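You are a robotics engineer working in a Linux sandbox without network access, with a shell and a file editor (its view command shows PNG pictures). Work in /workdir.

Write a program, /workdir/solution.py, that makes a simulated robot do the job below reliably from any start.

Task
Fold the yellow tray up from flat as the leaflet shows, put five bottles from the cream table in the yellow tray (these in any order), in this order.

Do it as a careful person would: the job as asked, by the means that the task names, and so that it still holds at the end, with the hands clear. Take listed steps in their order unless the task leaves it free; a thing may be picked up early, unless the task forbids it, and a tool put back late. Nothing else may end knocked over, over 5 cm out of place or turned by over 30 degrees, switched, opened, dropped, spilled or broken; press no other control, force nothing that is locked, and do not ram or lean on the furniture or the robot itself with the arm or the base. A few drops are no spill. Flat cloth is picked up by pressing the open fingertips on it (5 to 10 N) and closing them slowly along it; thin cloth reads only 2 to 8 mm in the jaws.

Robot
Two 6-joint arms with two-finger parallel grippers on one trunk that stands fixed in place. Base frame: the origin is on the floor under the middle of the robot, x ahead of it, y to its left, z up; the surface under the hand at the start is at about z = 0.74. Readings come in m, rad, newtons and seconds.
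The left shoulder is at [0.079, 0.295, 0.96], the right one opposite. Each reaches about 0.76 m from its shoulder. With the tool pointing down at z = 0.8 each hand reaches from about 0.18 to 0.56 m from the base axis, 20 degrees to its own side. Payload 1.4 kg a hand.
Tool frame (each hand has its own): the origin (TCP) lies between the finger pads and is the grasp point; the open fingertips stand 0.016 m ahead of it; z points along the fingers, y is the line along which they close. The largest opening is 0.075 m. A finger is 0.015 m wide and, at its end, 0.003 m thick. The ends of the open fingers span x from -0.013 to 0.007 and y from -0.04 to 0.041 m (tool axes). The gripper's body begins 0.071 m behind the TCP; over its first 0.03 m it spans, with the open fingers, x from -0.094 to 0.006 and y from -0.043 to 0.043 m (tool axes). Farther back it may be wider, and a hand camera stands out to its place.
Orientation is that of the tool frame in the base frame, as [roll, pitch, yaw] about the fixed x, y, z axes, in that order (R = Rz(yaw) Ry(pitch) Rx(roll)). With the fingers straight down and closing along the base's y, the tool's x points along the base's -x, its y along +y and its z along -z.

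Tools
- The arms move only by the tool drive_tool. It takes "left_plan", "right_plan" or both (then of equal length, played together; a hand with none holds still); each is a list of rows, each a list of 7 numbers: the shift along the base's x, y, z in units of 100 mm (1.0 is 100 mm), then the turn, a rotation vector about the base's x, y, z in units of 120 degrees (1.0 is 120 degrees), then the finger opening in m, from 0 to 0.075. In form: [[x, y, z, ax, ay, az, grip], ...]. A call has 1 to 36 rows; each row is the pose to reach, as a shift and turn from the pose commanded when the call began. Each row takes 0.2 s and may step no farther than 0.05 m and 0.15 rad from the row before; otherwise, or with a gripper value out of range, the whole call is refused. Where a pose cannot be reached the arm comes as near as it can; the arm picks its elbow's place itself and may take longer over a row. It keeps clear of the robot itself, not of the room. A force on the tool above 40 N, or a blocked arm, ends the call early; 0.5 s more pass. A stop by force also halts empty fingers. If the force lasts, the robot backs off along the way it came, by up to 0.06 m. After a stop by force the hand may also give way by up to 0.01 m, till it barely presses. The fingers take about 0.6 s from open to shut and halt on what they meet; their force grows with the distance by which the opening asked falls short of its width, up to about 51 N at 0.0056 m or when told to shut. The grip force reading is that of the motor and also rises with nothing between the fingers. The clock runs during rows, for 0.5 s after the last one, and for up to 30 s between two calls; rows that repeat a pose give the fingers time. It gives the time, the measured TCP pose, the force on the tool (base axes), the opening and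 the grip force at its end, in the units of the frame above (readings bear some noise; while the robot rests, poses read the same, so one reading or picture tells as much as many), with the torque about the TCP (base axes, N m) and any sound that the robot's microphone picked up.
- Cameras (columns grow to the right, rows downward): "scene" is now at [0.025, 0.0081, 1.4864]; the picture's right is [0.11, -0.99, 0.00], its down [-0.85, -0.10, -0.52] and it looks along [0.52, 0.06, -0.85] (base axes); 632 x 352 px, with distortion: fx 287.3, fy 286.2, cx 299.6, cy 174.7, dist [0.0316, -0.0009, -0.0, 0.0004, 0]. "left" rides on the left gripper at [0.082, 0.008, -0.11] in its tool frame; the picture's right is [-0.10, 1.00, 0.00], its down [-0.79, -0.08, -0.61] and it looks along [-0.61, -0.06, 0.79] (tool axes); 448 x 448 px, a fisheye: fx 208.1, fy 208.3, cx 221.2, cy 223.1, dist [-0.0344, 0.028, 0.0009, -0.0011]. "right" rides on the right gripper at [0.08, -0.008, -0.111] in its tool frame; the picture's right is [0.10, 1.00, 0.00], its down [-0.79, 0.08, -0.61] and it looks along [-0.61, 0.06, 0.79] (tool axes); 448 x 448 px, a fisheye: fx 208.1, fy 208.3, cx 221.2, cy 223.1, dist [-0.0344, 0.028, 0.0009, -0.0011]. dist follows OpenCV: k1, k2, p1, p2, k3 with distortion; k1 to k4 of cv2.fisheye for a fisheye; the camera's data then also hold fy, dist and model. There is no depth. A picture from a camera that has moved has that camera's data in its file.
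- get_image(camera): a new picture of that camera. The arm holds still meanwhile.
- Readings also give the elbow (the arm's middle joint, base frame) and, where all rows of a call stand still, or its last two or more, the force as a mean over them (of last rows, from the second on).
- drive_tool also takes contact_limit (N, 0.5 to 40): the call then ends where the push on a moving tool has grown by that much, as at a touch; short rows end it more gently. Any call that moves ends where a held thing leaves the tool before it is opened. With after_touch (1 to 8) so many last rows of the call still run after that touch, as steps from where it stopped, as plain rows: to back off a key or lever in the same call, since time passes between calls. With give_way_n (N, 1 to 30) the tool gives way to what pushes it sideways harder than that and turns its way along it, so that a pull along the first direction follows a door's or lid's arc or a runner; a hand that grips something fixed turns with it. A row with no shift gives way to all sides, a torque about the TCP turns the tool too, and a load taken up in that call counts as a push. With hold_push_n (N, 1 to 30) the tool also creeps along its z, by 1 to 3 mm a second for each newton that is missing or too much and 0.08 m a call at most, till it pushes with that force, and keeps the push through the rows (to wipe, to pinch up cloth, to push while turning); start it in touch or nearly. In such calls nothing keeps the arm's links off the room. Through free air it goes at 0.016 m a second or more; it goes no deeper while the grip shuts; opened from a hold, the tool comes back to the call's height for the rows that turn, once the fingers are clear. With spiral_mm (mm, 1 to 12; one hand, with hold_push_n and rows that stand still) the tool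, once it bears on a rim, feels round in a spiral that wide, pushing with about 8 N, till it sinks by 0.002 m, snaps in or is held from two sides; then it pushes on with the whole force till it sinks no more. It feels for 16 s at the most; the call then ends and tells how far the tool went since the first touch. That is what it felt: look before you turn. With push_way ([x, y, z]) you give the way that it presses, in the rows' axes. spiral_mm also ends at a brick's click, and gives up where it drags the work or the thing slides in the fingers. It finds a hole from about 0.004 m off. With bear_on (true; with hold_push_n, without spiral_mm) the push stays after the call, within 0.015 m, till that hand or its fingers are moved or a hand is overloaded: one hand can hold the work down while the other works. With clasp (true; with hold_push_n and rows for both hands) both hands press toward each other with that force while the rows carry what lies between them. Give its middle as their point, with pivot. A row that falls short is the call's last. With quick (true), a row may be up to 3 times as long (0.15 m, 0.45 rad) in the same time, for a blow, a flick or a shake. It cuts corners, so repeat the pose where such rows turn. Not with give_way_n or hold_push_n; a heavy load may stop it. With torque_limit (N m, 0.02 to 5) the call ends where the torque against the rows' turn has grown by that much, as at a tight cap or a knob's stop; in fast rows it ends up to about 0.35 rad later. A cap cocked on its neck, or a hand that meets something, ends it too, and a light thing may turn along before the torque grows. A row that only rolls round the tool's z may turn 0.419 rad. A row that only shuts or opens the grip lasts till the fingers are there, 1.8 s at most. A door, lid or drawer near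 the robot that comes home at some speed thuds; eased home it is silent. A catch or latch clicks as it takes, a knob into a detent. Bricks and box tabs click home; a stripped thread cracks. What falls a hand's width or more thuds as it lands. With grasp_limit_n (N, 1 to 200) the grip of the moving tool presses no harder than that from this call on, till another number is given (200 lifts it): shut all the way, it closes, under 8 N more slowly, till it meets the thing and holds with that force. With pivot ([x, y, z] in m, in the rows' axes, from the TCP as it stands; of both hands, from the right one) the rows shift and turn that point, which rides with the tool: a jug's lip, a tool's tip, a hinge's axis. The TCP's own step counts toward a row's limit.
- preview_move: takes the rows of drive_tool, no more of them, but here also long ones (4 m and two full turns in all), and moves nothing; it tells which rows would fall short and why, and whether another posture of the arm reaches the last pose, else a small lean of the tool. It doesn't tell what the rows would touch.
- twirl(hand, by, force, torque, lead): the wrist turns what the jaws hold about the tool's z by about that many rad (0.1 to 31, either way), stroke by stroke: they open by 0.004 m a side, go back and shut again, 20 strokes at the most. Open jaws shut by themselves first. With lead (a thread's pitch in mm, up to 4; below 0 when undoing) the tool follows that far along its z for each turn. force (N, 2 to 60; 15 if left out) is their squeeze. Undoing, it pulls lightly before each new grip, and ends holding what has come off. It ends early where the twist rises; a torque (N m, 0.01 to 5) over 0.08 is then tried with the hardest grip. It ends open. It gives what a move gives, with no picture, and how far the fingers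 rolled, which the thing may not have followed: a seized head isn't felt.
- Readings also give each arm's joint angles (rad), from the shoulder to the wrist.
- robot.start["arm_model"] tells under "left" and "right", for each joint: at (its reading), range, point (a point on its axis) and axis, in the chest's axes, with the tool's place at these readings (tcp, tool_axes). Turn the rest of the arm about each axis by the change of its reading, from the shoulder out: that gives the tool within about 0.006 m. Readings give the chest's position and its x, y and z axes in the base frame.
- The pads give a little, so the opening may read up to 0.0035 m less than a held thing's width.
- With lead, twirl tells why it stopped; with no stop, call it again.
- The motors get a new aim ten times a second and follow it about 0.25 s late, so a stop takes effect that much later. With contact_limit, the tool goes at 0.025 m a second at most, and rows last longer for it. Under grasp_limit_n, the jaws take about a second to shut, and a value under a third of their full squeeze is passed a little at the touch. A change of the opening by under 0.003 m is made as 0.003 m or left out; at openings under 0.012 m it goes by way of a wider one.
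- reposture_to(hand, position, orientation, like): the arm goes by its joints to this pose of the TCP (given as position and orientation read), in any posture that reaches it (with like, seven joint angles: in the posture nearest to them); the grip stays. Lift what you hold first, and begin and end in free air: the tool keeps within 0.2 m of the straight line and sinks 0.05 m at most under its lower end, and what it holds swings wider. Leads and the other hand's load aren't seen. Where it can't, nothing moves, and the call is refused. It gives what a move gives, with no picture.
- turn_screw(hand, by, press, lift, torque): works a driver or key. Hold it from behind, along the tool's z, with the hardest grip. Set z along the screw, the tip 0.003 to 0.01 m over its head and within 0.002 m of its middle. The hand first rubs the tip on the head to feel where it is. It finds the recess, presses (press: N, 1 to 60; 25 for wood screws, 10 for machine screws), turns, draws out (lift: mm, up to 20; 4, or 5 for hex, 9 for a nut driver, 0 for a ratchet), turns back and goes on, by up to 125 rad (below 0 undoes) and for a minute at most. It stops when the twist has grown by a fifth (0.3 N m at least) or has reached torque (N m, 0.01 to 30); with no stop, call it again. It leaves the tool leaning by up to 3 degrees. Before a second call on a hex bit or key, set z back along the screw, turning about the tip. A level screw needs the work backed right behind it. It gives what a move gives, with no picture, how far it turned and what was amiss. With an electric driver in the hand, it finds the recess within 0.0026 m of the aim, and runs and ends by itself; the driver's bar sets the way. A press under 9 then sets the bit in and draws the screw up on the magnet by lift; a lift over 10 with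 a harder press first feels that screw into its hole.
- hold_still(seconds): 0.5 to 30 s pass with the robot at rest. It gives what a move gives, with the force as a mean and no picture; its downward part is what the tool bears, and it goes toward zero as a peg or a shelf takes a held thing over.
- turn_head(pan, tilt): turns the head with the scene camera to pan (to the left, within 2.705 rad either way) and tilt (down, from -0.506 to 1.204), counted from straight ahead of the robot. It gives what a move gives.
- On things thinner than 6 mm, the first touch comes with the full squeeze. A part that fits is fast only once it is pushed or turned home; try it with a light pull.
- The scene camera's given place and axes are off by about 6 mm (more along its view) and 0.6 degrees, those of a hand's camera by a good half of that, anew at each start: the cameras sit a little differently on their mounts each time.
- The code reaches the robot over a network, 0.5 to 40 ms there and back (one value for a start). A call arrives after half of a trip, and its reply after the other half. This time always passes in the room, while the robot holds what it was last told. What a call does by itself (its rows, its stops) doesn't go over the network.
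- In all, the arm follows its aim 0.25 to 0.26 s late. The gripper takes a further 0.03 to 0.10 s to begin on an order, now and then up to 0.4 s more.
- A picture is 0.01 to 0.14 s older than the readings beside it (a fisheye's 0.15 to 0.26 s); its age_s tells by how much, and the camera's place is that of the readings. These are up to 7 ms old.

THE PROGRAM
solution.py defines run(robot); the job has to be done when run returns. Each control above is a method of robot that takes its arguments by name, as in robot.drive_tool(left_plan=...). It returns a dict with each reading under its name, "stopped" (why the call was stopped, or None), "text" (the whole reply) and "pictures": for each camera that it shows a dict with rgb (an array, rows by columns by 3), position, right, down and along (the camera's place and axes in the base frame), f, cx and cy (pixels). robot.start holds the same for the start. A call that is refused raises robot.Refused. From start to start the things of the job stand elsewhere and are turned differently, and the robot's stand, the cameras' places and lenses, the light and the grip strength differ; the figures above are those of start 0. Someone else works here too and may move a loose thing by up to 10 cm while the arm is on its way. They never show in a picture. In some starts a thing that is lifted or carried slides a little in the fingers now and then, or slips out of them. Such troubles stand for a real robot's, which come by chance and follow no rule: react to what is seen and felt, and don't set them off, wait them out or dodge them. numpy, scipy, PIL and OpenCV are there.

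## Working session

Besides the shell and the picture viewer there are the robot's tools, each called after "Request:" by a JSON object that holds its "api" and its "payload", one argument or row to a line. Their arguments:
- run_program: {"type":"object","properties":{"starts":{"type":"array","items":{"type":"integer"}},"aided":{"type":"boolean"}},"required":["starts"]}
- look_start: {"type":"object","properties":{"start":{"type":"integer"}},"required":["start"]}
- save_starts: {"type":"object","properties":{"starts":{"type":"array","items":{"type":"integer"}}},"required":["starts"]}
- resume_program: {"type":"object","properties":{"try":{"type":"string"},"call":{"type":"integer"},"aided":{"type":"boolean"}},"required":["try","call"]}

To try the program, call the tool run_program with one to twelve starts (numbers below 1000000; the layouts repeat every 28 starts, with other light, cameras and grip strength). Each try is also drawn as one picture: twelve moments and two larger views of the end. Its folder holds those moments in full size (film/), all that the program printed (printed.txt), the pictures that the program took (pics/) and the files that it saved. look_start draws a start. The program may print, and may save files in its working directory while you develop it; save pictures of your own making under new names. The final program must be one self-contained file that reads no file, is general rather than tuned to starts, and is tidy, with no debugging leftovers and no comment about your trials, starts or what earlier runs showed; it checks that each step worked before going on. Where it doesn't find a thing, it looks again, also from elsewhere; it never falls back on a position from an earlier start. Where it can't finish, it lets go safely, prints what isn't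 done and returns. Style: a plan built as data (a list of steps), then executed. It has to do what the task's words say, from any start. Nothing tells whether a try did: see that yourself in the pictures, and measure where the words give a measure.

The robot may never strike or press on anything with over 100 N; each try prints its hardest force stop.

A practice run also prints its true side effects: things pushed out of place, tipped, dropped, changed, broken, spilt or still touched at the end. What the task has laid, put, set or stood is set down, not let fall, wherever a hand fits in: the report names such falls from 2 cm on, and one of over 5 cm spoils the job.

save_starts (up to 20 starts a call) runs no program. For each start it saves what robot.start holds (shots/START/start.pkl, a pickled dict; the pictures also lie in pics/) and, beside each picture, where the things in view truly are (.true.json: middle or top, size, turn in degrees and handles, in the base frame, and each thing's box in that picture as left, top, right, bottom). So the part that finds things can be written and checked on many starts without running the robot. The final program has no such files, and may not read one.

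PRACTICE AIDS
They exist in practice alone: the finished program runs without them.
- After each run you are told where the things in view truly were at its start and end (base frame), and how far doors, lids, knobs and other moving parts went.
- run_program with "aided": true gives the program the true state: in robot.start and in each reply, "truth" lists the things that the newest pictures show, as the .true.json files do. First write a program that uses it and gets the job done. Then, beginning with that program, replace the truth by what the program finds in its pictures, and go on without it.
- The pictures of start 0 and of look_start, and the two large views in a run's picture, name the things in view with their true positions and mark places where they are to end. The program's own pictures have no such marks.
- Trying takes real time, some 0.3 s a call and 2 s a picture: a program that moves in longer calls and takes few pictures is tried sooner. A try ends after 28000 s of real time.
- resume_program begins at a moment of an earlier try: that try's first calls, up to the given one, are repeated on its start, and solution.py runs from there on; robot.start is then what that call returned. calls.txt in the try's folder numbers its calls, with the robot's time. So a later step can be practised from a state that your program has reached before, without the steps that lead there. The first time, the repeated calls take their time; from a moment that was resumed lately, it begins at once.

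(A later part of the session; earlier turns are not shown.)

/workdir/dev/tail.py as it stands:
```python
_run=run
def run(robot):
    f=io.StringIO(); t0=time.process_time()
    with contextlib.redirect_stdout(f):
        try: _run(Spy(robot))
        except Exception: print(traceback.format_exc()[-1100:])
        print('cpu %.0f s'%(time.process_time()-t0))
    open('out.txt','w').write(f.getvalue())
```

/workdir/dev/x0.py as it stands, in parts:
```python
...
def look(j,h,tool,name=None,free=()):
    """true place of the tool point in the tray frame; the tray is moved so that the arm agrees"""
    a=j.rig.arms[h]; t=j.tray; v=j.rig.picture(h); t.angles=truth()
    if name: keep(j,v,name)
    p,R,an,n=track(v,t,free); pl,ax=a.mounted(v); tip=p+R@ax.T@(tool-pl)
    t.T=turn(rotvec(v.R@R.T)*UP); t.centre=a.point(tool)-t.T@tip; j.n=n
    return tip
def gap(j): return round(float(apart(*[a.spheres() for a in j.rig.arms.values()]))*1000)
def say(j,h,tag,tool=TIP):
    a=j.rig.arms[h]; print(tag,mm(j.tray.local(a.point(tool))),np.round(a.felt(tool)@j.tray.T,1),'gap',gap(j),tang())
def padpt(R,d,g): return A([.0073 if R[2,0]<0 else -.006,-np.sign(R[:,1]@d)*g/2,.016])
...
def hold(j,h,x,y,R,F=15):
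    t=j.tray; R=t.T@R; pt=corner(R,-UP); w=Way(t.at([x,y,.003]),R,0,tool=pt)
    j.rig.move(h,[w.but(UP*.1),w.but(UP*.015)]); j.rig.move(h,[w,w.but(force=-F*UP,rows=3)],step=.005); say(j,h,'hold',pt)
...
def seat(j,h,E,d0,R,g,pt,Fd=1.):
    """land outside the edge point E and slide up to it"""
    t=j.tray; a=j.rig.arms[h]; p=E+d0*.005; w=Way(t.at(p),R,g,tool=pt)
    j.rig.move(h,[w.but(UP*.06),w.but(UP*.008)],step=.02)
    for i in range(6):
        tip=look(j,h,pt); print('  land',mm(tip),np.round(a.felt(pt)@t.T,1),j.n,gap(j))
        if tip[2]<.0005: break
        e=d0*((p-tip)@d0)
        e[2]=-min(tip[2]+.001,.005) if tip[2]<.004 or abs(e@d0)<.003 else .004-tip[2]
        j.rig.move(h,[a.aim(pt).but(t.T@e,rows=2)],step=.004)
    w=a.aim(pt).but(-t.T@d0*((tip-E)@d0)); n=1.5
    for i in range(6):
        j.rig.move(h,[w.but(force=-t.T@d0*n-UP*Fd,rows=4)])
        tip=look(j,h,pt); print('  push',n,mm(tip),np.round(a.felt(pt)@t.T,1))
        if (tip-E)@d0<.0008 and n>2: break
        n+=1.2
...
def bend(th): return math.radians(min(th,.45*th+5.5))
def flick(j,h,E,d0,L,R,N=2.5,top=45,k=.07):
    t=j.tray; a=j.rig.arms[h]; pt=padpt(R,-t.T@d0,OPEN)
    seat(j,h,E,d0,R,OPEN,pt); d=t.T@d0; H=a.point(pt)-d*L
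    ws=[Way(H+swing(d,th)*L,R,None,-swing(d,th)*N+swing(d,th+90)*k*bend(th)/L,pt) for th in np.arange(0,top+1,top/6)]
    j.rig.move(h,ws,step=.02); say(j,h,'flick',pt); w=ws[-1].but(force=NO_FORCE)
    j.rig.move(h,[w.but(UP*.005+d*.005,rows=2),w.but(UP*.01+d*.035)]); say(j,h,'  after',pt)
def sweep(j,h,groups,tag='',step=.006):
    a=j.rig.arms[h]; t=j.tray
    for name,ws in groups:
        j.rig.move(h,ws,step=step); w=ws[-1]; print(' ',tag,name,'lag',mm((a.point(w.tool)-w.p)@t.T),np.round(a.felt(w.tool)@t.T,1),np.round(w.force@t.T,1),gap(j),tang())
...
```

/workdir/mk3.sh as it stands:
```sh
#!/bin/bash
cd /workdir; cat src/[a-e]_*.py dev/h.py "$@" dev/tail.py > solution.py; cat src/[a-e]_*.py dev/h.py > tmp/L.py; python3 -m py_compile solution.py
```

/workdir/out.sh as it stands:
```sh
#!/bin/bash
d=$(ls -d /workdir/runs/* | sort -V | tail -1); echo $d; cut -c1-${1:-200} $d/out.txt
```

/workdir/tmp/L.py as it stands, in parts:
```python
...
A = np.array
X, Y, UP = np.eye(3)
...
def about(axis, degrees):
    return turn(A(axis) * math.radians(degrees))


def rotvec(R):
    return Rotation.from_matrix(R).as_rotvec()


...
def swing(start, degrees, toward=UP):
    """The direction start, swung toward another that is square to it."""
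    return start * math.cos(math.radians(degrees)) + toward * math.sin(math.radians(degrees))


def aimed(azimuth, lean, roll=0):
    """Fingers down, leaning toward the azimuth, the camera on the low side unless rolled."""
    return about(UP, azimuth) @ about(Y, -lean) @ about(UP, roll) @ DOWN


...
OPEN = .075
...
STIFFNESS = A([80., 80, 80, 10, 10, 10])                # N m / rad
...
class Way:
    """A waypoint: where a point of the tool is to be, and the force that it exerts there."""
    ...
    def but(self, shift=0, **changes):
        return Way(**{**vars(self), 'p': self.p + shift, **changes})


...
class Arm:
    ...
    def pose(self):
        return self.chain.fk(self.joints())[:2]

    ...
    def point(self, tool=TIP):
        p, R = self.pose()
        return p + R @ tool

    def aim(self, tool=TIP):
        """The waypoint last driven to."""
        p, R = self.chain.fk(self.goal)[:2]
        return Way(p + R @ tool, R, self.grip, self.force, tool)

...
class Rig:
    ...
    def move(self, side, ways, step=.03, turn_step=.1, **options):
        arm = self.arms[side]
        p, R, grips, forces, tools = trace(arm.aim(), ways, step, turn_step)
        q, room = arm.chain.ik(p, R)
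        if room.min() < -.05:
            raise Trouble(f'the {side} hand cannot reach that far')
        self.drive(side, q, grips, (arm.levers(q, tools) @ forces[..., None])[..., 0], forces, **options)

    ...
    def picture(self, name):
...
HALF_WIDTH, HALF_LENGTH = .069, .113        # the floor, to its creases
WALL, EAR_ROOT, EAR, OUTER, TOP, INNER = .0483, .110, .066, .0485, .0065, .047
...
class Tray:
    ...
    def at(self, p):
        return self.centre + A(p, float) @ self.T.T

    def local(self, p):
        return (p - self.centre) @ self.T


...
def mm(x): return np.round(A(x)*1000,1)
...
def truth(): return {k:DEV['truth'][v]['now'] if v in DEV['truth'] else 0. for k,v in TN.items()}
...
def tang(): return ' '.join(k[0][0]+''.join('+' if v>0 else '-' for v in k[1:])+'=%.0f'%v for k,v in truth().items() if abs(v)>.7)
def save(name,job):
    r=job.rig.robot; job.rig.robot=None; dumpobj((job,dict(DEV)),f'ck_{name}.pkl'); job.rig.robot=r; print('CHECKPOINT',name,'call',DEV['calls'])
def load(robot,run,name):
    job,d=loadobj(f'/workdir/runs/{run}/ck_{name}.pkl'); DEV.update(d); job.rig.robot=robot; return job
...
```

View /workdir/tmp/m.png

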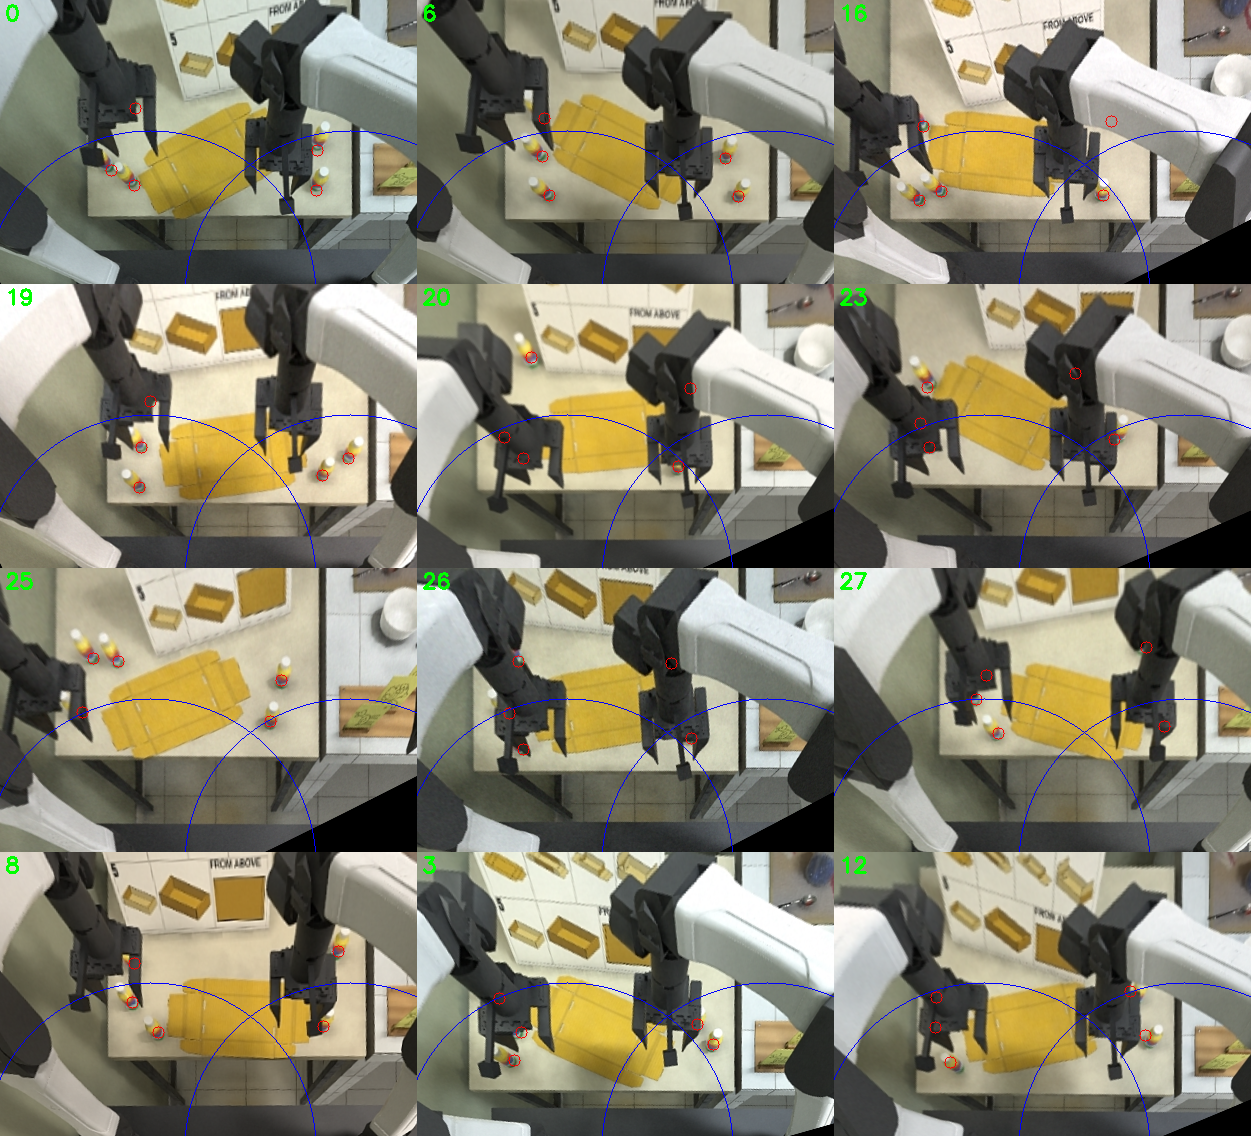

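```bash
cd /workdir; python3 - <<'E'
s=open('dev/x0.py').read()
s=s.replace("if (tip-E)@d0<.0008 and n>2: break","if (tip-E)@d0<.0018 and n>2: break")
open('dev/x0.py','w').write(s)
E
cat > dev/x3.py <<'E'
def wedge(j,h,s,e,tout,lean=45,top=90,k=.1):
    t=j.tray; a=j.rig.arms[h]; d=e*Y
    R=t.T@about(X,-e*lean)@aimed(0,tout); g=OPEN; pt=padpt(R,-t.T@d,g); pt[0]=.0073 if s>0 else -.006
    v=.100 if s>0 else .096
    def wp(u,z,R=R): return Way(t.at([s*v,e*u,z]),R,g,tool=pt)
    j.rig.move(h,[wp(.19,.06),wp(.19,.012)]); print('  tip',mm(look(j,h,pt,f'wedge{s}')),j.n)
    j.rig.move(h,[wp(.185,.005)],step=.005); print('  tip',mm(look(j,h,pt)),j.n)
    sweep(j,h,[('in',[wp(.185,.004),wp(.15,.004)]),('in',[wp(.119,.004)])]); print('  tip',mm(look(j,h,pt,f'root{s}')),j.n)
    sweep(j,h,[('lift',[wp(.114,.011)]),('under',[wp(.100,.011)])],step=.003); print('  tip',mm(look(j,h,pt,f'under{s}')),j.n)
    def ap(th):
        l=np.interp(th,[30,90],[lean,25]); Q=t.T@about(X,-e*l)@aimed(0,tout)
        p=A([s*HALF_WIDTH,e*np.interp(th,[20,70],[.1,.088]),.0015])+swing(s*X,th)*.036-swing(s*X,th+90)*.004
        return Way(t.at(p),Q,g,t.T@swing(s*X,th+90)*k*bend(th)/.04,pt)
    sweep(j,h,[(th,[ap(th)]) for th in range(30,top+1,15)],'raise'); print('  tip',mm(look(j,h,pt,f'raised{s}')),j.n)
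    return ap
def run(robot):
    j=load(robot,'032_start19','cal'); t=j.tray; h='right'; s,e=1,-1; tout=15
    hold(j,'left',0,.03,aimed(-80,38,80),20); j.rig.picture('scene'); save('hold',j)
    R=t.T@about(X,-e*8)@aimed(0,tout)
    j.rig.move(h,[Way(t.at([s*.088,e*.17,.1]),R,OPEN)])
    flick(j,h,A([s*.088,e*.176,0]),e*Y,EAR,R,top=40); save('flick',j)
    wedge(j,h,s,e,tout); save('raised',j)
E
./mk3.sh dev/x0.py dev/x3.py
```

```text
(no output)
```

Request:
{"api": "resume_program", "payload": {
  "try": "032_start19",
  "call": 29,
  "aided": true
}}

```text
start 19: the program ran to its end; ended at 74 s after 30 calls; force stops 0; side effects: stall tray is still touched; stall tray left front ear is still touched; picture: runs/036_start19/film.png
truly, at the start (base frame, m): yellow tray middle [0.431, 0.049, 0.741], turned 98.0 degrees; bottle middle [0.46, 0.326, 0.778], turned -20.0 degrees; yellow tray inside top [0.427, 0.049, 0.743], turned 98.0 degrees; bottle middle [0.596, 0.3, 0.778], turned 58.0 degrees; bottle middle [0.374, -0.218, 0.778], turned 150.0 degrees; bottle middle [0.341, 0.332, 0.778], turned -94.0 degrees; bottle middle [0.428, -0.296, 0.778], turned -58.0 degrees; yellow tray left back ear middle [0.359, -0.103, 0.741], turned to 0.0 degrees (shut 90.0, open 0.0); yellow tray right back ear middle [0.321, 0.176, 0.741], turned to 0.0 degrees (shut 90.0, open 0.0); yellow tray right wall top middle [0.408, 0.212, 0.741], turned to 0.0 degrees (shut 90.0, open 0.0); yellow tray right inner wall middle [0.405, 0.239, 0.741], turned to 0.0 degrees (shut 90.0, open 0.0); yellow tray right outer wall middle [0.412, 0.185, 0.741], turned to 0.0 degrees (shut 90.0, open 0.0); yellow tray back wall middle [0.338, 0.036, 0.741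], turned to 0.0 degrees (shut 90.0, open 0.0); yellow tray left outer wall middle [0.449, -0.087, 0.741], turned to 0.0 degrees (shut 90.0, open 0.0); yellow tray left wall top middle [0.453, -0.114, 0.741], turned to 0.0 degrees (shut 90.0, open 0.0); yellow tray left inner wall middle [0.457, -0.141, 0.741], turned to 0.0 degrees (shut 90.0, open 0.0)
truly, at the end (base frame, m): yellow tray middle [0.43, 0.049, 0.741], turned 98.0 degrees; bottle middle [0.46, 0.326, 0.778], turned -20.0 degrees; yellow tray inside top [0.427, 0.048, 0.743], turned 98.0 degrees; bottle middle [0.596, 0.3, 0.778], turned 58.0 degrees; bottle middle [0.374, -0.218, 0.778], turned 150.0 degrees; bottle middle [0.341, 0.332, 0.778], turned -94.0 degrees; bottle middle [0.428, -0.296, 0.778], turned -58.0 degrees; yellow tray left front ear middle [0.534, -0.037, 0.771], turned to 110.0 degrees (shut 90.0, open 0.0); yellow tray front wall middle [0.523, 0.062, 0.742], turned to 0.9 degrees (shut 90.0, open 0.0); yellow tray right outer wall middle [0.412, 0.185, 0.741], turned to 0.0 degrees (shut 90.0, open 0.0); yellow tray back wall middle [0.338, 0.036, 0.741], turned to 0.0 degrees (shut 90.0, open 0.0); yellow tray left outer wall middle [0.449, -0.087, 0.741], turned to 0.0 degrees (shut 90.0, open 0.0); yellow tray left wall top middle [0.453, -0.114, 0.741], turned to -0.0 degrees (shut 90.0, open 0.0); yellow tray right wall top middle [0.408, 0.212, 0.742], turned to -0.0 degrees (shut 90.0, open 0.0); yellow tray right front ear middle [0.502, 0.201, 0.742], turned to 0.0 degrees (shut 90.0, open 0.0); yellow tray right back ear middle [0.32, 0.176, 0.742], turned to 0.0 degrees (shut 90.0, open 0.0)
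truly, parts that move: yellow tray left back ear turns from 90 (shut) to 0 (open) degrees: 0 at the start, 0 to 0 on the way, 0 at the end; yellow tray right back ear turns from 90 (shut) to 0 (open) degrees: 0 at the start, 0 to 0 on the way, 0 at the end; yellow tray right wall top turns from 90 (shut) to 0 (open) degrees: 0 at the start, 0 to 0 on the way, -0 at the end; yellow tray right inner wall turns from 90 (shut) to 0 (open) degrees: 0 at the start, 0 to 0 on the way, -0 at the end; yellow tray right outer wall turns from 90 (shut) to 0 (open) degrees: 0 at the start, 0 to 0 on the way, 0 at the end; yellow tray back wall turns from 90 (shut) to 0 (open) degrees: 0 at the start, 0 to 0 on the way, 0 at the end; yellow tray left outer wall turns from 90 (shut) to 0 (open) degrees: 0 at the start, 0 to 0 on the way, 0 at the end; yellow tray left wall top turns from 90 (shut) to 0 (open) degrees: 0 at the start, 0 to 0 on the way, -0 at the end
```

```bash
cd /workdir; ./out.sh
```

```text
/workdir/runs/036_start19
hold [-4.2 32.9 -0.9] [ -0.1   0.7 -18.3] gap 363 
CHECKPOINT hold call 32
  land [  89.3 -182.1    4.4] [ 0.5  0.1 -2.4] 84 136
  land [  89.  -181.3    0.4] [ 0.6  0.1 -2.6] 85 135
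  push 1.5 [  89.3 -175.7   -0.8] [-0.   1.3 -1. ]
  push 2.7 [  89.4 -175.1   -0.9] [ 0.   2.4 -1.2]
flick [  89.2 -161.    39.5] [-0.4  2.3  0.1] gap 113 e+-=40
  after [  89.6 -196.4   48.5] [-0.3  0.1  1. ] gap 150 e+-=15
CHECKPOINT flick call 43
  tip [  97.7 -188.6   16. ] 98
  tip [ 101.2 -188.4    4.1] 97
   in lag [ 0.1 -2.4 -2.5] [-0.   0.3  0.2] [0. 0. 0.] 147 e+-=20
   in lag [-0.9 -3.6 -1.5] [-0.1  0.3  0.6] [0. 0. 0.] 118 e+-=38
  tip [ 100.1 -121.6    3.5] 80
   lift lag [-1.  -5.2 -7.1] [-0.4  0.3  0.7] [0. 0. 0.] 115 e+-=39
   under lag [ -3.5 -12.4  -8.4] [0.2 1.8 0.4] [0. 0. 0.] 108 e+-=45
  tip [  97.4 -112.7    2.6] 80
  raise 30 lag [ -4.2 -13.1 -10.7] [0.2 2.1 1.6] [-0.4 -0.   0.7] 105 w+=4 e+-=49
  raise 45 lag [ -0.4 -16.9 -19.1] [-1.5  1.8  2.8] [-0.8  0.   0.8] 102 w+=3 e+-=54
  raise 60 lag [  0.1 -22.8 -20.3] [-2.2  2.5  4.1] [-1.2  0.   0.7] 98 w+=5 e+-=61
  raise 75 lag [ -5.  -11.6  -7.9] [-1.3  1.8  2. ] [-1.7 -0.   0.4] 80 w+=1 e+-=114
  raise 90 lag [-16.5  -3.6  -8.4] [-0.4  0.4  1.3] [-2.  0.  0.] 69 w+=1 e+-=110
  tip [ 54.8 -92.9  26.9] 82
CHECKPOINT raised call 59
cpu 1 s
```

```bash
cd /workdir; cat > dev/x4.py <<'E'
def grab_ear(j,h,s,e,tout,lean=22):
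    t=j.tray; a=j.rig.arms[h]; d=e*Y
    R=t.T@about(X,-e*8)@aimed(0,min(tout,20))
    j.rig.move(h,[Way(t.at([s*.088,e*.17,.1]),R,OPEN)])
    flick(j,h,A([s*.088,e*.176,0]),d,EAR,R)
    R=t.T@about(X,-e*lean)@aimed(0,tout); g=.05; pt=padpt(R,-t.T@d,g); pt[0]=0; th0=truth()['ear',s,e]; H=A([s*.092,e*EAR_ROOT,.0015]); psi=90-lean
    m0=min(.012,EAR*math.sin(math.radians(th0))-.007)
    def wp(th): return Way(t.at(H+swing(d,th)*EAR-swing(d,psi)*np.interp(th,[th0,psi],[m0,.030])+swing(d,psi-90)*.0015),R,g,tool=pt)
    w=wp(th0); j.rig.move(h,[w.but(t.T@d*.012+UP*.015)]); print('  tip',mm(look(j,h,pt,f'scoop{s}')),j.n); w=wp(th0)
    sweep(j,h,[('pre',[w.but(t.T@d*.008)]),('up',[wp(th) for th in np.linspace(th0,psi,6)])])
    w=wp(psi); tool=pt*[1,0,1]; w=Way(w.p-t.T@swing(d,psi-90)*.0015,R,.0005,tool=tool,rows=5); j.rig.move(h,[w,w.but(rows=3)]); say(j,h,'pinch',tool)
    return tool
def rigid(j,h,s,tool,angles):
    t=j.tray; a=j.rig.arms[h]; p0=t.local(a.point(tool)); R=a.pose()[1]; HW=A([s*HALF_WIDTH,p0[1],.0015]); ax=t.T@(-s*Y)
    for th in angles:
        Q=about(-s*Y,th); w=Way(t.at(HW+Q@(p0-HW)),t.T@Q@t.T.T@R,None,tool=tool)
        j.rig.move(h,[w],step=.006,turn_step=.06)
        print(th,'hand %.1f'%math.degrees(rotvec(a.pose()[1]@R.T)@ax),'lag',mm((a.point(tool)-w.p)@t.T),'tau',np.round(STIFFNESS*(a.order-a.read-a.friction*a.heading),2),gap(j),tang())
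def run(robot):
    j=load(robot,'035_start19','hold'); t=j.tray; h='left'; s,e=-1,1
    tool=grab_ear(j,h,s,e,30); save('pinch',j)
    rigid(j,h,s,tool,[5,10,15,20,30,40,50,60,50,40,30,25])
    w=j.rig.arms[h].aim(tool).but(grip=.04,rows=3); j.rig.move(h,[w,w.but(-w.R[:,2]*.06)]); say(j,h,'released'); look(j,h,tool,'rel'); save('rel',j)
E
./mk3.sh dev/x0.py dev/x4.py
```

```text
(no output)
```

Request:
{"api": "resume_program", "payload": {
  "try": "035_start19",
  "call": 32,
  "aided": true
}}

```text
start 19: the program ran to its end; ended at 68 s after 24 calls; force stops 0; side effects: stall tray is still touched; picture: runs/037_start19/film.png
truly, at the start (base frame, m): yellow tray middle [0.431, 0.049, 0.741], turned 98.0 degrees; bottle middle [0.46, 0.326, 0.778], turned -20.0 degrees; yellow tray inside top [0.427, 0.049, 0.743], turned 98.0 degrees; bottle middle [0.596, 0.3, 0.778], turned 58.0 degrees; bottle middle [0.374, -0.218, 0.778], turned 150.0 degrees; bottle middle [0.341, 0.332, 0.778], turned -94.0 degrees; bottle middle [0.428, -0.296, 0.778], turned -58.0 degrees; yellow tray left back ear middle [0.359, -0.103, 0.741], turned to 0.0 degrees (shut 90.0, open 0.0); yellow tray right back ear middle [0.321, 0.176, 0.741], turned to 0.0 degrees (shut 90.0, open 0.0); yellow tray right wall top middle [0.408, 0.212, 0.741], turned to 0.0 degrees (shut 90.0, open 0.0); yellow tray right inner wall middle [0.405, 0.239, 0.741], turned to 0.0 degrees (shut 90.0, open 0.0); yellow tray right outer wall middle [0.412, 0.185, 0.741], turned to 0.0 degrees (shut 90.0, open 0.0); yellow tray back wall middle [0.338, 0.036, 0.741], turned to 0.0 degrees (shut 90.0, open 0.0); yellow tray left outer wall middle [0.449, -0.087, 0.741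], turned to 0.0 degrees (shut 90.0, open 0.0); yellow tray left wall top middle [0.453, -0.114, 0.741], turned to 0.0 degrees (shut 90.0, open 0.0); yellow tray left inner wall middle [0.457, -0.141, 0.741], turned to 0.0 degrees (shut 90.0, open 0.0)
truly, at the end (base frame, m): yellow tray middle [0.431, 0.049, 0.741], turned 98.0 degrees; bottle middle [0.46, 0.326, 0.778], turned -20.0 degrees; yellow tray inside top [0.427, 0.049, 0.743], turned 98.0 degrees; bottle middle [0.596, 0.3, 0.778], turned 58.0 degrees; bottle middle [0.374, -0.218, 0.778], turned 150.0 degrees; bottle middle [0.341, 0.332, 0.778], turned -94.0 degrees; bottle middle [0.428, -0.296, 0.778], turned -58.0 degrees; yellow tray right back ear middle [0.32, 0.176, 0.742], turned to 0.2 degrees (shut 90.0, open 0.0); yellow tray left outer wall middle [0.449, -0.087, 0.741], turned to 0.0 degrees (shut 90.0, open 0.0); yellow tray front wall middle [0.523, 0.062, 0.741], turned to 0.0 degrees (shut 90.0, open 0.0); yellow tray back wall middle [0.338, 0.036, 0.741], turned to 0.0 degrees (shut 90.0, open 0.0); yellow tray right wall top middle [0.408, 0.212, 0.742], turned to -0.0 degrees (shut 90.0, open 0.0); yellow tray right outer wall middle [0.412, 0.185, 0.741], turned to 0.0 degrees (shut 90.0, open 0.0); yellow tray right inner wall middle [0.404, 0.239, 0.742], turned to -0.0 degrees (shut 90.0, open 0.0); yellow tray left wall top middle [0.453, -0.114, 0.742], turned to -0.0 degrees (shut 90.0, open 0.0); yellow tray left front ear middle [0.541, -0.078, 0.741], turned to 0.0 degrees (shut 90.0, open 0.0)
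truly, parts that move: yellow tray left back ear turns from 90 (shut) to 0 (open) degrees: 0 at the start, 0 to 0 on the way, 0 at the end; yellow tray right back ear turns from 90 (shut) to 0 (open) degrees: 0 at the start, 0 to 0.2 on the way, 0.2 at the end; yellow tray right wall top turns from 90 (shut) to 0 (open) degrees: 0 at the start, 0 to 0 on the way, -0 at the end; yellow tray right inner wall turns from 90 (shut) to 0 (open) degrees: 0 at the start, 0 to 0 on the way, -0 at the end; yellow tray right outer wall turns from 90 (shut) to 0 (open) degrees: 0 at the start, 0 to 0 on the way, 0 at the end; yellow tray back wall turns from 90 (shut) to 0 (open) degrees: 0 at the start, 0 to 0 on the way, 0 at the end; yellow tray left outer wall turns from 90 (shut) to 0 (open) degrees: 0 at the start, 0 to 0 on the way, 0 at the end; yellow tray left wall top turns from 90 (shut) to 0 (open) degrees: 0 at the start, 0 to 0 on the way, -0 at the end
```

```bash
cd /workdir; ./out.sh
```

```text
/workdir/runs/037_start19
  land [-85.  182.7   5.2] [-0.3  0.1  1.9] 141 155
  land [-85.2 182.7   1.1] [ 0.  -0.2  0.6] 142 155
  land [-85.  182.6   1.2] [ 0.5 -0.8 -1. ] 141 155
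  land [-84.2 182.7   0. ] [ 1.6 -1.1 -5.4] 141 154
  push 1.5 [-84.8 182.8   0.1] [ 1.7 -3.5 -8.5]
  push 2.7 [-84.9 182.7   0. ] [ 1.9 -4.6 -9.3]
  push 3.9000000000000004 [-84.8 182.2   0. ] [ 2.  -5.7 -9.8]
  push 5.1000000000000005 [-84.6 182.1  -0.2] [  2.1  -6.9 -10.4]
  push 6.300000000000001 [-84.3 180.7   0.3] [  2.3  -7.7 -10.9]
  push 7.500000000000001 [-84.7 179.4   0.1] [  2.6  -8.5 -11.2]
flick [-82.5 150.5  47.2] [-1.  -0.1  2.8] gap 136 
  after [-83.3 195.9  58.6] [ 0.3 -0.3 -1.6] gap 177 
   note: 56 ["left hand out of reach, approached as far as the arm can: row 3 (row 3: the arm would meet the robot's body; short by 0.021 m and 0.052 rad)"]
Traceback (most recent call last):
  File "solution.py", line 723, in run
    try: _run(Spy(robot))
         ~~~~^^^^^^^^^^^^
  File "solution.py", line 716, in run
    tool=grab_ear(j,h,s,e,30); save('pinch',j)
  File "solution.py", line 704, in grab_ear
    w=wp(th0); j.rig.move(h,[w.but(t.T@d*.012+UP*.015)]); print('  tip',mm(look(j,h,pt,f'scoop{s}')),j.n); w=wp(th0)
               ~~~~~~~~~~^^^^^^^^^^^^^^^^^^^^^^^^^^^^^^^
  File "solution.py", line 326, in move
    self.drive(side, q, grips, (arm.levers(q, tools) @ forces[..., None])[..., 0], forces, **options)
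    ~~~~~~~~~~^^^^^^^^^^^^^^^^^^^^^^^^^^^^^^^^^^^^^^^^^^^^^^^^^^^^^^^^^^^^^^^^^^^^^^^^^^^^^^^^^^^^^^^
  File "solution.py", line 350, in drive
    raise Trouble(f"the {side} arm was stopped: {reply['stopped'] or 'out of reach'}")
<run_path>.Trouble: the left arm was stopped: out of reach

cpu 1 s
```

```bash
cd /workdir; sed -i "s/h='left'; s,e=-1,1/h='left'; s,e=1,1/; s/grab_ear(j,h,s,e,30)/grab_ear(j,h,s,e,8)/" dev/x4.py
./mk3.sh dev/x0.py dev/x4.py
```

```text
(no output)
```

Request:
{"api": "resume_program", "payload": {
  "try": "035_start19",
  "call": 32,
  "aided": true
}}

```text
start 19: the program ran to its end; ended at 82 s after 30 calls; force stops 0; side effects: stall tray is still touched; picture: runs/038_start19/film.png
truly, at the start (base frame, m): yellow tray middle [0.431, 0.049, 0.741], turned 98.0 degrees; bottle middle [0.46, 0.326, 0.778], turned -20.0 degrees; yellow tray inside top [0.427, 0.049, 0.743], turned 98.0 degrees; bottle middle [0.596, 0.3, 0.778], turned 58.0 degrees; bottle middle [0.374, -0.218, 0.778], turned 150.0 degrees; bottle middle [0.341, 0.332, 0.778], turned -94.0 degrees; bottle middle [0.428, -0.296, 0.778], turned -58.0 degrees; yellow tray left back ear middle [0.359, -0.103, 0.741], turned to 0.0 degrees (shut 90.0, open 0.0); yellow tray right back ear middle [0.321, 0.176, 0.741], turned to 0.0 degrees (shut 90.0, open 0.0); yellow tray right wall top middle [0.408, 0.212, 0.741], turned to 0.0 degrees (shut 90.0, open 0.0); yellow tray right inner wall middle [0.405, 0.239, 0.741], turned to 0.0 degrees (shut 90.0, open 0.0); yellow tray right outer wall middle [0.412, 0.185, 0.741], turned to 0.0 degrees (shut 90.0, open 0.0); yellow tray back wall middle [0.338, 0.036, 0.741], turned to 0.0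 degrees (shut 90.0, open 0.0); yellow tray left outer wall middle [0.449, -0.087, 0.741], turned to 0.0 degrees (shut 90.0, open 0.0); yellow tray left wall top middle [0.453, -0.114, 0.741], turned to 0.0 degrees (shut 90.0, open 0.0); yellow tray left inner wall middle [0.457, -0.141, 0.741], turned to 0.0 degrees (shut 90.0, open 0.0)
truly, at the end (base frame, m): yellow tray middle [0.431, 0.049, 0.741], turned 98.0 degrees; bottle middle [0.46, 0.326, 0.778], turned -20.0 degrees; yellow tray inside top [0.427, 0.049, 0.743], turned 98.0 degrees; bottle middle [0.596, 0.3, 0.778], turned 58.0 degrees; bottle middle [0.374, -0.218, 0.778], turned 150.0 degrees; bottle middle [0.341, 0.332, 0.778], turned -94.0 degrees; bottle middle [0.428, -0.296, 0.778], turned -58.0 degrees; yellow tray left outer wall middle [0.449, -0.087, 0.742], turned to 0.7 degrees (shut 90.0, open 0.0); yellow tray right front ear middle [0.494, 0.194, 0.767], turned to 36.0 degrees (shut 90.0, open 0.0); yellow tray front wall middle [0.521, 0.061, 0.751], turned to 24.4 degrees (shut 90.0, open 0.0); yellow tray right outer wall middle [0.412, 0.185, 0.742], turned to 0.0 degrees (shut 90.0, open 0.0); yellow tray back wall middle [0.338, 0.036, 0.741], turned to 0.0 degrees (shut 90.0, open 0.0); yellow tray right wall top middle [0.408, 0.212, 0.742], turned to -0.0 degrees (shut 90.0, open 0.0); yellow tray left wall top middle [0.453, -0.114, 0.742], turned to -0.0 degrees (shut 90.0, open 0.0); yellow tray right inner wall middle [0.405, 0.239, 0.742], turned to -0.0 degrees (shut 90.0, open 0.0); yellow tray left front ear middle [0.539, -0.078, 0.751], turned to 0.0 degrees (shut 90.0, open 0.0)
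truly, parts that move: yellow tray left back ear turns from 90 (shut) to 0 (open) degrees: 0 at the start, 0 to 0 on the way, 0 at the end; yellow tray right back ear turns from 90 (shut) to 0 (open) degrees: 0 at the start, 0 to 0 on the way, 0 at the end; yellow tray right wall top turns from 90 (shut) to 0 (open) degrees: 0 at the start, 0 to 0 on the way, -0 at the end; yellow tray right inner wall turns from 90 (shut) to 0 (open) degrees: 0 at the start, 0 to 0 on the way, -0 at the end; yellow tray right outer wall turns from 90 (shut) to 0 (open) degrees: 0 at the start, 0 to 0 on the way, 0 at the end; yellow tray back wall turns from 90 (shut) to 0 (open) degrees: 0 at the start, 0 to 0.1 on the way, 0 at the end; yellow tray left outer wall turns from 90 (shut) to 0 (open) degrees: 0 at the start, 0 to 0.7 on the way, 0.7 at the end; yellow tray left wall top turns from 90 (shut) to 0 (open) degrees: 0 at the start, 0 to 0 on the way, -0 at the end
```

```bash
cd /workdir; ./out.sh
```

```text
/workdir/runs/038_start19
  land [ 93.4 178.8   5.4] [0.1 0.2 0.3] 85 150
  land [ 93.5 180.8  -0.7] [ 0.4  0.4 -0.9] 86 151
  push 1.5 [ 94.1 177.2  -0.7] [ 0.3 -1.3 -0.7]
  push 2.7 [ 94.4 177.   -1. ] [ 0.4 -2.6 -1.7]
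flick [ 93.8 158.9  41.3] [-0.5 -2.1  2.2] gap 131 e++=44
  after [ 93.1 194.4  54.7] [-0.  -0.2  1.3] gap 168 e++=17
  tip [ 88.5 183.   24.5] 105
   pre lag [ 0.6 -2.9  0.2] [ 0.   0.4 -0.1] [0. 0. 0.] 189 e++=17
   up lag [0.1 5.  2.1] [ 0.1 -1.1 -1. ] [0. 0. 0.] 146 e++=67
pinch [ 92.1 124.2  35.5] [ 0.3 -0.5 -1. ] gap 180 e++=68
CHECKPOINT pinch call 48
5 hand 4.5 lag [-0.9  1.1 -2.8] tau [ 0.01 -0.74  0.56 -0.09 -0.04  0.05] 179 w+=5 e++=68
10 hand 10.1 lag [-0.3  2.2 -1.9] tau [ 0.25 -0.22 -0.21  0.02 -0.01  0.11] 181 w+=10 e++=68
15 hand 15.0 lag [-0.3  1.6 -2. ] tau [ 0.1  -0.3  -0.08  0.01 -0.03  0.09] 180 w+=15 e++=68
20 hand 19.6 lag [-0.5  1.9 -2.3] tau [ 0.03 -0.46  0.42 -0.1  -0.07  0.05] 179 w+=20 e++=69
30 hand 29.2 lag [-0.5  1.5 -1.7] tau [ 0.15 -0.32  0.56 -0.15 -0.04 -0.07] 178 w+=30 e++=69
40 hand 39.7 lag [0.  1.1 0.5] tau [ 0.29  0.25  0.02 -0.06  0.01 -0.09] 176 w+=40 e++=68
50 hand 49.7 lag [-0.3  1.2  1.5] tau [ 0.23  0.74 -0.22 -0.08 -0.01 -0.1 ] 176 w+=50 e++=68
60 hand 59.1 lag [-0.1  0.9  4.4] tau [ 0.4   3.25 -0.24 -0.5   0.04 -0.12] 175 w+=59 e++=68
50 hand 49.3 lag [-3.7  2.8 -2.3] tau [ 0.31  0.45 -0.72 -0.11  0.04  0.05] 177 w+=49 e++=68
40 hand 39.4 lag [-3.1  2.1 -2.6] tau [ 0.13  0.1  -0.32 -0.11  0.01  0.08] 177 w+=39 e++=68
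30 hand 29.9 lag [-1.4  1.3 -0.1] tau [ 0.07  0.28 -0.18 -0.06 -0.    0.09] 178 w+=29 e++=68
25 hand 25.1 lag [-1.1  1.6 -0.8] tau [ 0.12  0.15 -0.46  0.02 -0.    0.11] 180 w+=25 e++=68
released [ 46.5 146.   88.6] [ 0.2 -0.1 -0.7] gap 187 w+=24 e++=36
CHECKPOINT rel call 62
cpu 1 s
```

```bash
cd /workdir; cat > dev/x5.py <<'E'
def run(robot):
    j=load(robot,'038_start19','rel'); t=j.tray; h='left'; s=1; a=j.rig.arms[h]; tout=6; y=.05; m=.010
    R=t.T@aimed(0,tout); d=s*X; H=A([s*HALF_WIDTH,y,.0015]); th0=truth()['wall',s]
    pt=A([.0073,0,.016]); psi=90+tout
    def wp(th,N=0,M=0):
        p=H+swing(d,th)*WALL-m*swing(d,max(psi,th))-swing(d,th+90)*.0015
        return Way(t.at(p),R,0,t.T@(swing(d,th+90)*M/.045-swing(d,th)*N),pt)
    w=wp(th0); j.rig.move(h,[a.aim().but(UP*.02,grip=0),w.but(t.T@d*.015+UP*.07),w.but(t.T@d*.012+UP*.003)]); print('  tip',mm(look(j,h,pt,f'over{s}')),j.n); w=wp(th0)
    sweep(j,h,[('pre',[w.but(t.T@d*.004),w,wp(th0,2).but(rows=3)])]+[(th,[wp(th,2 if th<60 else 0)]) for th in (35,45,55,70,80,90,80,70,60,50,45,50,55,60,70,90,100,110,120,130,140,150,160)],'over'); look(j,h,pt,f'flat{s}')
    sweep(j,h,[('back',[wp(160-x) for x in range(15,91,15)]+[wp(70).but(t.T@d*.01+UP*.04)])]); look(j,h,pt,f'up{s}'); save('wall',j)
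E
./mk3.sh dev/x0.py dev/x5.py
```

```text
(no output)
```

Request:
{"api": "resume_program", "payload": {
  "try": "038_start19",
  "call": 62,
  "aided": true
}}

```text
start 19: the program ran to its end; ended at 82 s after 0 calls; force stops 0; side effects: stall tray is still touched; picture: runs/039_start19/film.png
truly, at the start (base frame, m): yellow tray middle [0.431, 0.049, 0.741], turned 98.0 degrees; bottle middle [0.46, 0.326, 0.778], turned -20.0 degrees; yellow tray inside top [0.427, 0.049, 0.743], turned 98.0 degrees; bottle middle [0.596, 0.3, 0.778], turned 58.0 degrees; bottle middle [0.374, -0.218, 0.778], turned 150.0 degrees; bottle middle [0.341, 0.332, 0.778], turned -94.0 degrees; bottle middle [0.428, -0.296, 0.778], turned -58.0 degrees; yellow tray left back ear middle [0.359, -0.103, 0.741], turned to 0.0 degrees (shut 90.0, open 0.0); yellow tray right back ear middle [0.321, 0.176, 0.741], turned to 0.0 degrees (shut 90.0, open 0.0); yellow tray right wall top middle [0.408, 0.212, 0.741], turned to 0.0 degrees (shut 90.0, open 0.0); yellow tray right inner wall middle [0.405, 0.239, 0.741], turned to 0.0 degrees (shut 90.0, open 0.0); yellow tray right outer wall middle [0.412, 0.185, 0.741], turned to 0.0 degrees (shut 90.0, open 0.0); yellow tray back wall middle [0.338, 0.036, 0.741], turned to 0.0 degrees (shut 90.0, open 0.0); yellow tray left outer wall middle [0.449, -0.087, 0.741], turned to 0.0 degrees (shut 90.0, open 0.0); yellow tray left wall top middle [0.453, -0.114, 0.741], turned to 0.0 degrees (shut 90.0, open 0.0); yellow tray left inner wall middle [0.457, -0.141, 0.741], turned to 0.0 degrees (shut 90.0, open 0.0)
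truly, at the end (base frame, m): yellow tray middle [0.431, 0.049, 0.741], turned 98.0 degrees; bottle middle [0.46, 0.326, 0.778], turned -20.0 degrees; yellow tray inside top [0.427, 0.049, 0.743], turned 98.0 degrees; bottle middle [0.596, 0.3, 0.778], turned 58.0 degrees; bottle middle [0.374, -0.218, 0.778], turned 150.0 degrees; bottle middle [0.341, 0.332, 0.778], turned -94.0 degrees; bottle middle [0.428, -0.296, 0.778], turned -58.0 degrees; yellow tray left outer wall middle [0.449, -0.087, 0.742], turned to 0.7 degrees (shut 90.0, open 0.0); yellow tray right front ear middle [0.494, 0.194, 0.767], turned to 36.0 degrees (shut 90.0, open 0.0); yellow tray front wall middle [0.521, 0.061, 0.751], turned to 24.4 degrees (shut 90.0, open 0.0); yellow tray right outer wall middle [0.412, 0.185, 0.742], turned to 0.0 degrees (shut 90.0, open 0.0); yellow tray back wall middle [0.338, 0.036, 0.741], turned to 0.0 degrees (shut 90.0, open 0.0); yellow tray right wall top middle [0.408, 0.212, 0.742], turned to -0.0 degrees (shut 90.0, open 0.0); yellow tray left wall top middle [0.453, -0.114, 0.742], turned to -0.0 degrees (shut 90.0, open 0.0); yellow tray right inner wall middle [0.405, 0.239, 0.742], turned to -0.0 degrees (shut 90.0, open 0.0); yellow tray left front ear middle [0.539, -0.078, 0.751], turned to 0.0 degrees (shut 90.0, open 0.0)
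truly, parts that move: yellow tray left back ear turns from 90 (shut) to 0 (open) degrees: 0 at the start, 0 to 0 on the way, 0 at the end; yellow tray right back ear turns from 90 (shut) to 0 (open) degrees: 0 at the start, 0 to 0 on the way, 0 at the end; yellow tray right wall top turns from 90 (shut) to 0 (open) degrees: 0 at the start, 0 to 0 on the way, -0 at the end; yellow tray right inner wall turns from 90 (shut) to 0 (open) degrees: 0 at the start, 0 to 0 on the way, -0 at the end; yellow tray right outer wall turns from 90 (shut) to 0 (open) degrees: 0 at the start, 0 to 0 on the way, 0 at the end; yellow tray back wall turns from 90 (shut) to 0 (open) degrees: 0 at the start, 0 to 0.1 on the way, 0 at the end; yellow tray left outer wall turns from 90 (shut) to 0 (open) degrees: 0 at the start, 0 to 0.7 on the way, 0.7 at the end; yellow tray left wall top turns from 90 (shut) to 0 (open) degrees: 0 at the start, 0 to 0 on the way, -0 at the end
```

```bash
cd /workdir; ./out.sh
```

```text
/workdir/runs/039_start19
Traceback (most recent call last):
  File "solution.py", line 710, in run
    try: _run(Spy(robot))
         ~~~~^^^^^^^^^^^^
  File "solution.py", line 703, in run
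    w=wp(th0); j.rig.move(h,[a.aim().but(UP*.02,grip=0),w.but(t.T@d*.015+UP*.07),w.but(t.T@d*.012+UP*.003)]); print('  tip',mm(look(j,h,pt,f'over{s}')),j.n); w=wp(th0)
               ~~~~~~~~~~^^^^^^^^^^^^^^^^^^^^^^^^^^^^^^^^^^^^^^^^^^^^^^^^^^^^^^^^^^^^^^^^^^^^^^^^^^^^^^^^^^^
  File "solution.py", line 325, in move
    raise Trouble(f'the {side} hand cannot reach that far')
<run_path>.Trouble: the left hand cannot reach that far

cpu 0 s
```

```bash
cd /workdir; python3 -c "import mujoco" 2>&1 | tail -1; sed -i "s/tout=6;/tout=16;/" dev/x5.py; ./mk3.sh dev/x0.py dev/x5.py
```

```text
(no output)
```

Request:
{"api": "resume_program", "payload": {
  "try": "038_start19",
  "call": 62,
  "aided": true
}}

```text
start 19: the program ran to its end; ended at 112 s after 29 calls; force stops 0; side effects: stall tray is still touched; picture: runs/040_start19/film.png
truly, at the start (base frame, m): yellow tray middle [0.431, 0.049, 0.741], turned 98.0 degrees; bottle middle [0.46, 0.326, 0.778], turned -20.0 degrees; yellow tray inside top [0.427, 0.049, 0.743], turned 98.0 degrees; bottle middle [0.596, 0.3, 0.778], turned 58.0 degrees; bottle middle [0.374, -0.218, 0.778], turned 150.0 degrees; bottle middle [0.341, 0.332, 0.778], turned -94.0 degrees; bottle middle [0.428, -0.296, 0.778], turned -58.0 degrees; yellow tray left back ear middle [0.359, -0.103, 0.741], turned to 0.0 degrees (shut 90.0, open 0.0); yellow tray right back ear middle [0.321, 0.176, 0.741], turned to 0.0 degrees (shut 90.0, open 0.0); yellow tray right wall top middle [0.408, 0.212, 0.741], turned to 0.0 degrees (shut 90.0, open 0.0); yellow tray right inner wall middle [0.405, 0.239, 0.741], turned to 0.0 degrees (shut 90.0, open 0.0); yellow tray right outer wall middle [0.412, 0.185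, 0.741], turned to 0.0 degrees (shut 90.0, open 0.0); yellow tray back wall middle [0.338, 0.036, 0.741], turned to 0.0 degrees (shut 90.0, open 0.0); yellow tray left outer wall middle [0.449, -0.087, 0.741], turned to 0.0 degrees (shut 90.0, open 0.0); yellow tray left wall top middle [0.453, -0.114, 0.741], turned to 0.0 degrees (shut 90.0, open 0.0); yellow tray left inner wall middle [0.457, -0.141, 0.741], turned to 0.0 degrees (shut 90.0, open 0.0)
truly, at the end (base frame, m): yellow tray middle [0.43, 0.049, 0.741], turned 98.0 degrees; bottle middle [0.46, 0.326, 0.778], turned -20.0 degrees; yellow tray inside top [0.426, 0.049, 0.743], turned 98.0 degrees; bottle middle [0.596, 0.3, 0.778], turned 58.0 degrees; bottle middle [0.374, -0.218, 0.778], turned 150.0 degrees; bottle middle [0.341, 0.332, 0.778], turned -94.0 degrees; bottle middle [0.428, -0.296, 0.778], turned -58.0 degrees; yellow tray left outer wall middle [0.449, -0.087, 0.742], turned to 0.7 degrees (shut 90.0, open 0.0); yellow tray front wall middle [0.521, 0.061, 0.751], turned to 22.7 degrees (shut 90.0, open 0.0); yellow tray back wall middle [0.338, 0.036, 0.741], turned to 0.0 degrees (shut 90.0, open 0.0); yellow tray right front ear middle [0.495, 0.194, 0.767], turned to 35.9 degrees (shut 90.0, open 0.0); yellow tray left wall top middle [0.453, -0.114, 0.742], turned to -0.0 degrees (shut 90.0, open 0.0); yellow tray left front ear middle [0.539, -0.078, 0.75], turned to 0.0 degrees (shut 90.0, open 0.0); yellow tray left back ear middle [0.358, -0.102, 0.742], turned to 0.7 degrees (shut 90.0, open 0.0); yellow tray left inner wall middle [0.456, -0.141, 0.742], turned to -0.0 degrees (shut 90.0, open 0.0); yellow tray right outer wall middle [0.412, 0.185, 0.742], turned to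 0.0 degrees (shut 90.0, open 0.0)
truly, parts that move: yellow tray left back ear turns from 90 (shut) to 0 (open) degrees: 0 at the start, 0 to 0.7 on the way, 0.7 at the end; yellow tray right back ear turns from 90 (shut) to 0 (open) degrees: 0 at the start, 0 to 0 on the way, 0 at the end; yellow tray right wall top turns from 90 (shut) to 0 (open) degrees: 0 at the start, 0 to 0 on the way, -0 at the end; yellow tray right inner wall turns from 90 (shut) to 0 (open) degrees: 0 at the start, 0 to 0 on the way, -0 at the end; yellow tray right outer wall turns from 90 (shut) to 0 (open) degrees: 0 at the start, 0 to 0 on the way, 0 at the end; yellow tray back wall turns from 90 (shut) to 0 (open) degrees: 0 at the start, 0 to 0 on the way, 0 at the end; yellow tray left outer wall turns from 90 (shut) to 0 (open) degrees: 0 at the start, 0 to 0.7 on the way, 0.7 at the end; yellow tray left wall top turns from 90 (shut) to 0 (open) degrees: 0 at the start, 0 to 0 on the way, -0 at the end
```

```bash
cd /workdir; ./out.sh
```

```text
/workdir/runs/040_start19
  tip [129.7  50.5  14. ] 82
  over pre lag [ 0.1  0.7 -2.8] [-2.3  0.2  1.1] [-1.8 -0.  -0.8] 71 w+=25 e++=36
  over 35 lag [ 2.6 -0.1 -5.1] [-2.4  0.2  0.3] [-1.6  0.  -1.1] 70 w+=33 e++=36
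  over 45 lag [ 4.3  0.4 -6.3] [-2.3  0.  -0.3] [-1.4 -0.  -1.4] 70 w+=40 e++=36
  over 55 lag [ 7.1  0.3 -8.9] [-2.9  0.2  1.1] [-1.1 -0.  -1.6] 69 w+=43 e++=36
  over 70 lag [ 9.3 -0.6 -1.9] [-1.5 -0.   1. ] [0. 0. 0.] 70 w+=27 e++=36
  over 80 lag [ 2.4  1.4 -2.8] [-0.8 -0.2  1.4] [0. 0. 0.] 71 w+=27 e++=36
  over 90 lag [ 0.6  2.3 -2.6] [-0.3 -0.4  0.4] [0. 0. 0.] 73 w+=27 e++=36
  over 80 lag [0.9 0.7 0.9] [-0.1 -0.3 -0.6] [0. 0. 0.] 72 w+=27 e++=36
  over 70 lag [ 0.6  2.4 -0.2] [-0.1 -0.4 -0.1] [0. 0. 0.] 73 w+=27 e++=36
  over 60 lag [-0.2  0.5 -0.2] [-0.1 -0.1  0.2] [0. 0. 0.] 70 w+=27 e++=36
  over 50 lag [-14.7   3.7  -8.9] [ 0.1 -0.1 -0.5] [-1.3 -0.  -1.5] 69 w+=27 e++=36
  over 45 lag [-16.    3.9  -8.6] [ 0.1 -0.1 -0.3] [-1.4 -0.  -1.4] 69 w+=23 e++=36
  over 50 lag [-18.3   8.1 -13.8] [ 0.3 -0.5  0.4] [-1.3 -0.  -1.5] 72 w+=23 e++=36
  over 55 lag [-14.6   4.6  -9.6] [ 0.1 -0.1  0.1] [-1.1 -0.  -1.6] 70 w+=23 e++=36
  over 60 lag [-3.  -1.3 -4.8] [0.4 0.4 0.1] [0. 0. 0.] 68 w+=23 e++=36
  over 70 lag [-1.4 -1.6 -3.5] [ 0.3  0.2 -0.7] [0. 0. 0.] 68 w+=23 e++=36
  over 90 lag [-0.9 -0.2 -2.3] [ 0.4 -0.  -1.3] [0. 0. 0.] 72 w+=23 e++=36
  over 100 lag [-0.5 -0.6 -2.9] [0.1 0.1 0.1] [0. 0. 0.] 71 w+=23 e++=36
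  over 110 lag [-0.4  0.2 -2.3] [-0.   0.1  0.2] [0. 0. 0.] 71 w+=23 e++=36
  over 120 lag [ 0.4  0.  -1.6] [-0.1  0.1  0.4] [0. 0. 0.] 70 w+=23 e++=36
  over 130 lag [-0.5 -0.7 -0.4] [ 0.2  0.1 -0.4] [0. 0. 0.] 69 w+=23 e++=36
  over 140 lag [-0.2 -0.1 -1.3] [ 0.1 -0.  -0.5] [0. 0. 0.] 68 w+=23 e++=36
  over 150 lag [-0.  -0.4 -1.5] [-0.   0.1  0.1] [0. 0. 0.] 67 w+=23 e++=36
  over 160 lag [ 0.  -0.8  0.9] [-0.   0.1  0.1] [0. 0. 0.] 66 w+=23 e++=36
   back lag [ 0.1  0.4 -2.1] [ 0.2 -0.1 -0.8] [0. 0. 0.] 88 w+=23 e++=36
CHECKPOINT wall call 91
cpu 0 s
```

```bash
cd /workdir; cat > dev/x5.py <<'E'
def run(robot):
    j=load(robot,'038_start19','rel'); t=j.tray; h='left'; s=1; a=j.rig.arms[h]; tout=16; y=.05
    R=t.T@aimed(0,tout); d=s*X; H=A([s*HALF_WIDTH,y,.0015]); th0=truth()['wall',s]
    pt=A([.0073,0,.016]); psi=90+tout
    def wp(th,m=None):
        edge=H+swing(d,th)*WALL-swing(d,th+90)*.0015
        if m is None: m=np.interp(th,[25,50,80,psi],[.014,.026,.026,.014])
        return Way(t.at(edge-m*swing(d,max(psi,th))),R,0,tool=pt)
    w=wp(th0); j.rig.move(h,[a.aim().but(UP*.02,grip=0),w.but(t.T@d*.015+UP*.07),w.but(t.T@d*.012+UP*.003)]); print('  tip',mm(look(j,h,pt,f'over{s}')),j.n); w=wp(th0)
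    sweep(j,h,[('pre',[w.but(t.T@d*.004),w])]+[(th,[wp(th)]) for th in (35,45,55,70,80,90,100,110,120,130,140,150,160,170)],'over'); look(j,h,pt,f'flat{s}')
    sweep(j,h,[(160-x,[wp(160-x)]) for x in range(15,91,15)]+[('off',[wp(70).but(t.T@d*.01+UP*.04)])]); look(j,h,pt,f'up{s}'); save('wall',j)
E
./mk3.sh dev/x0.py dev/x5.py
```

```text
(no output)
```

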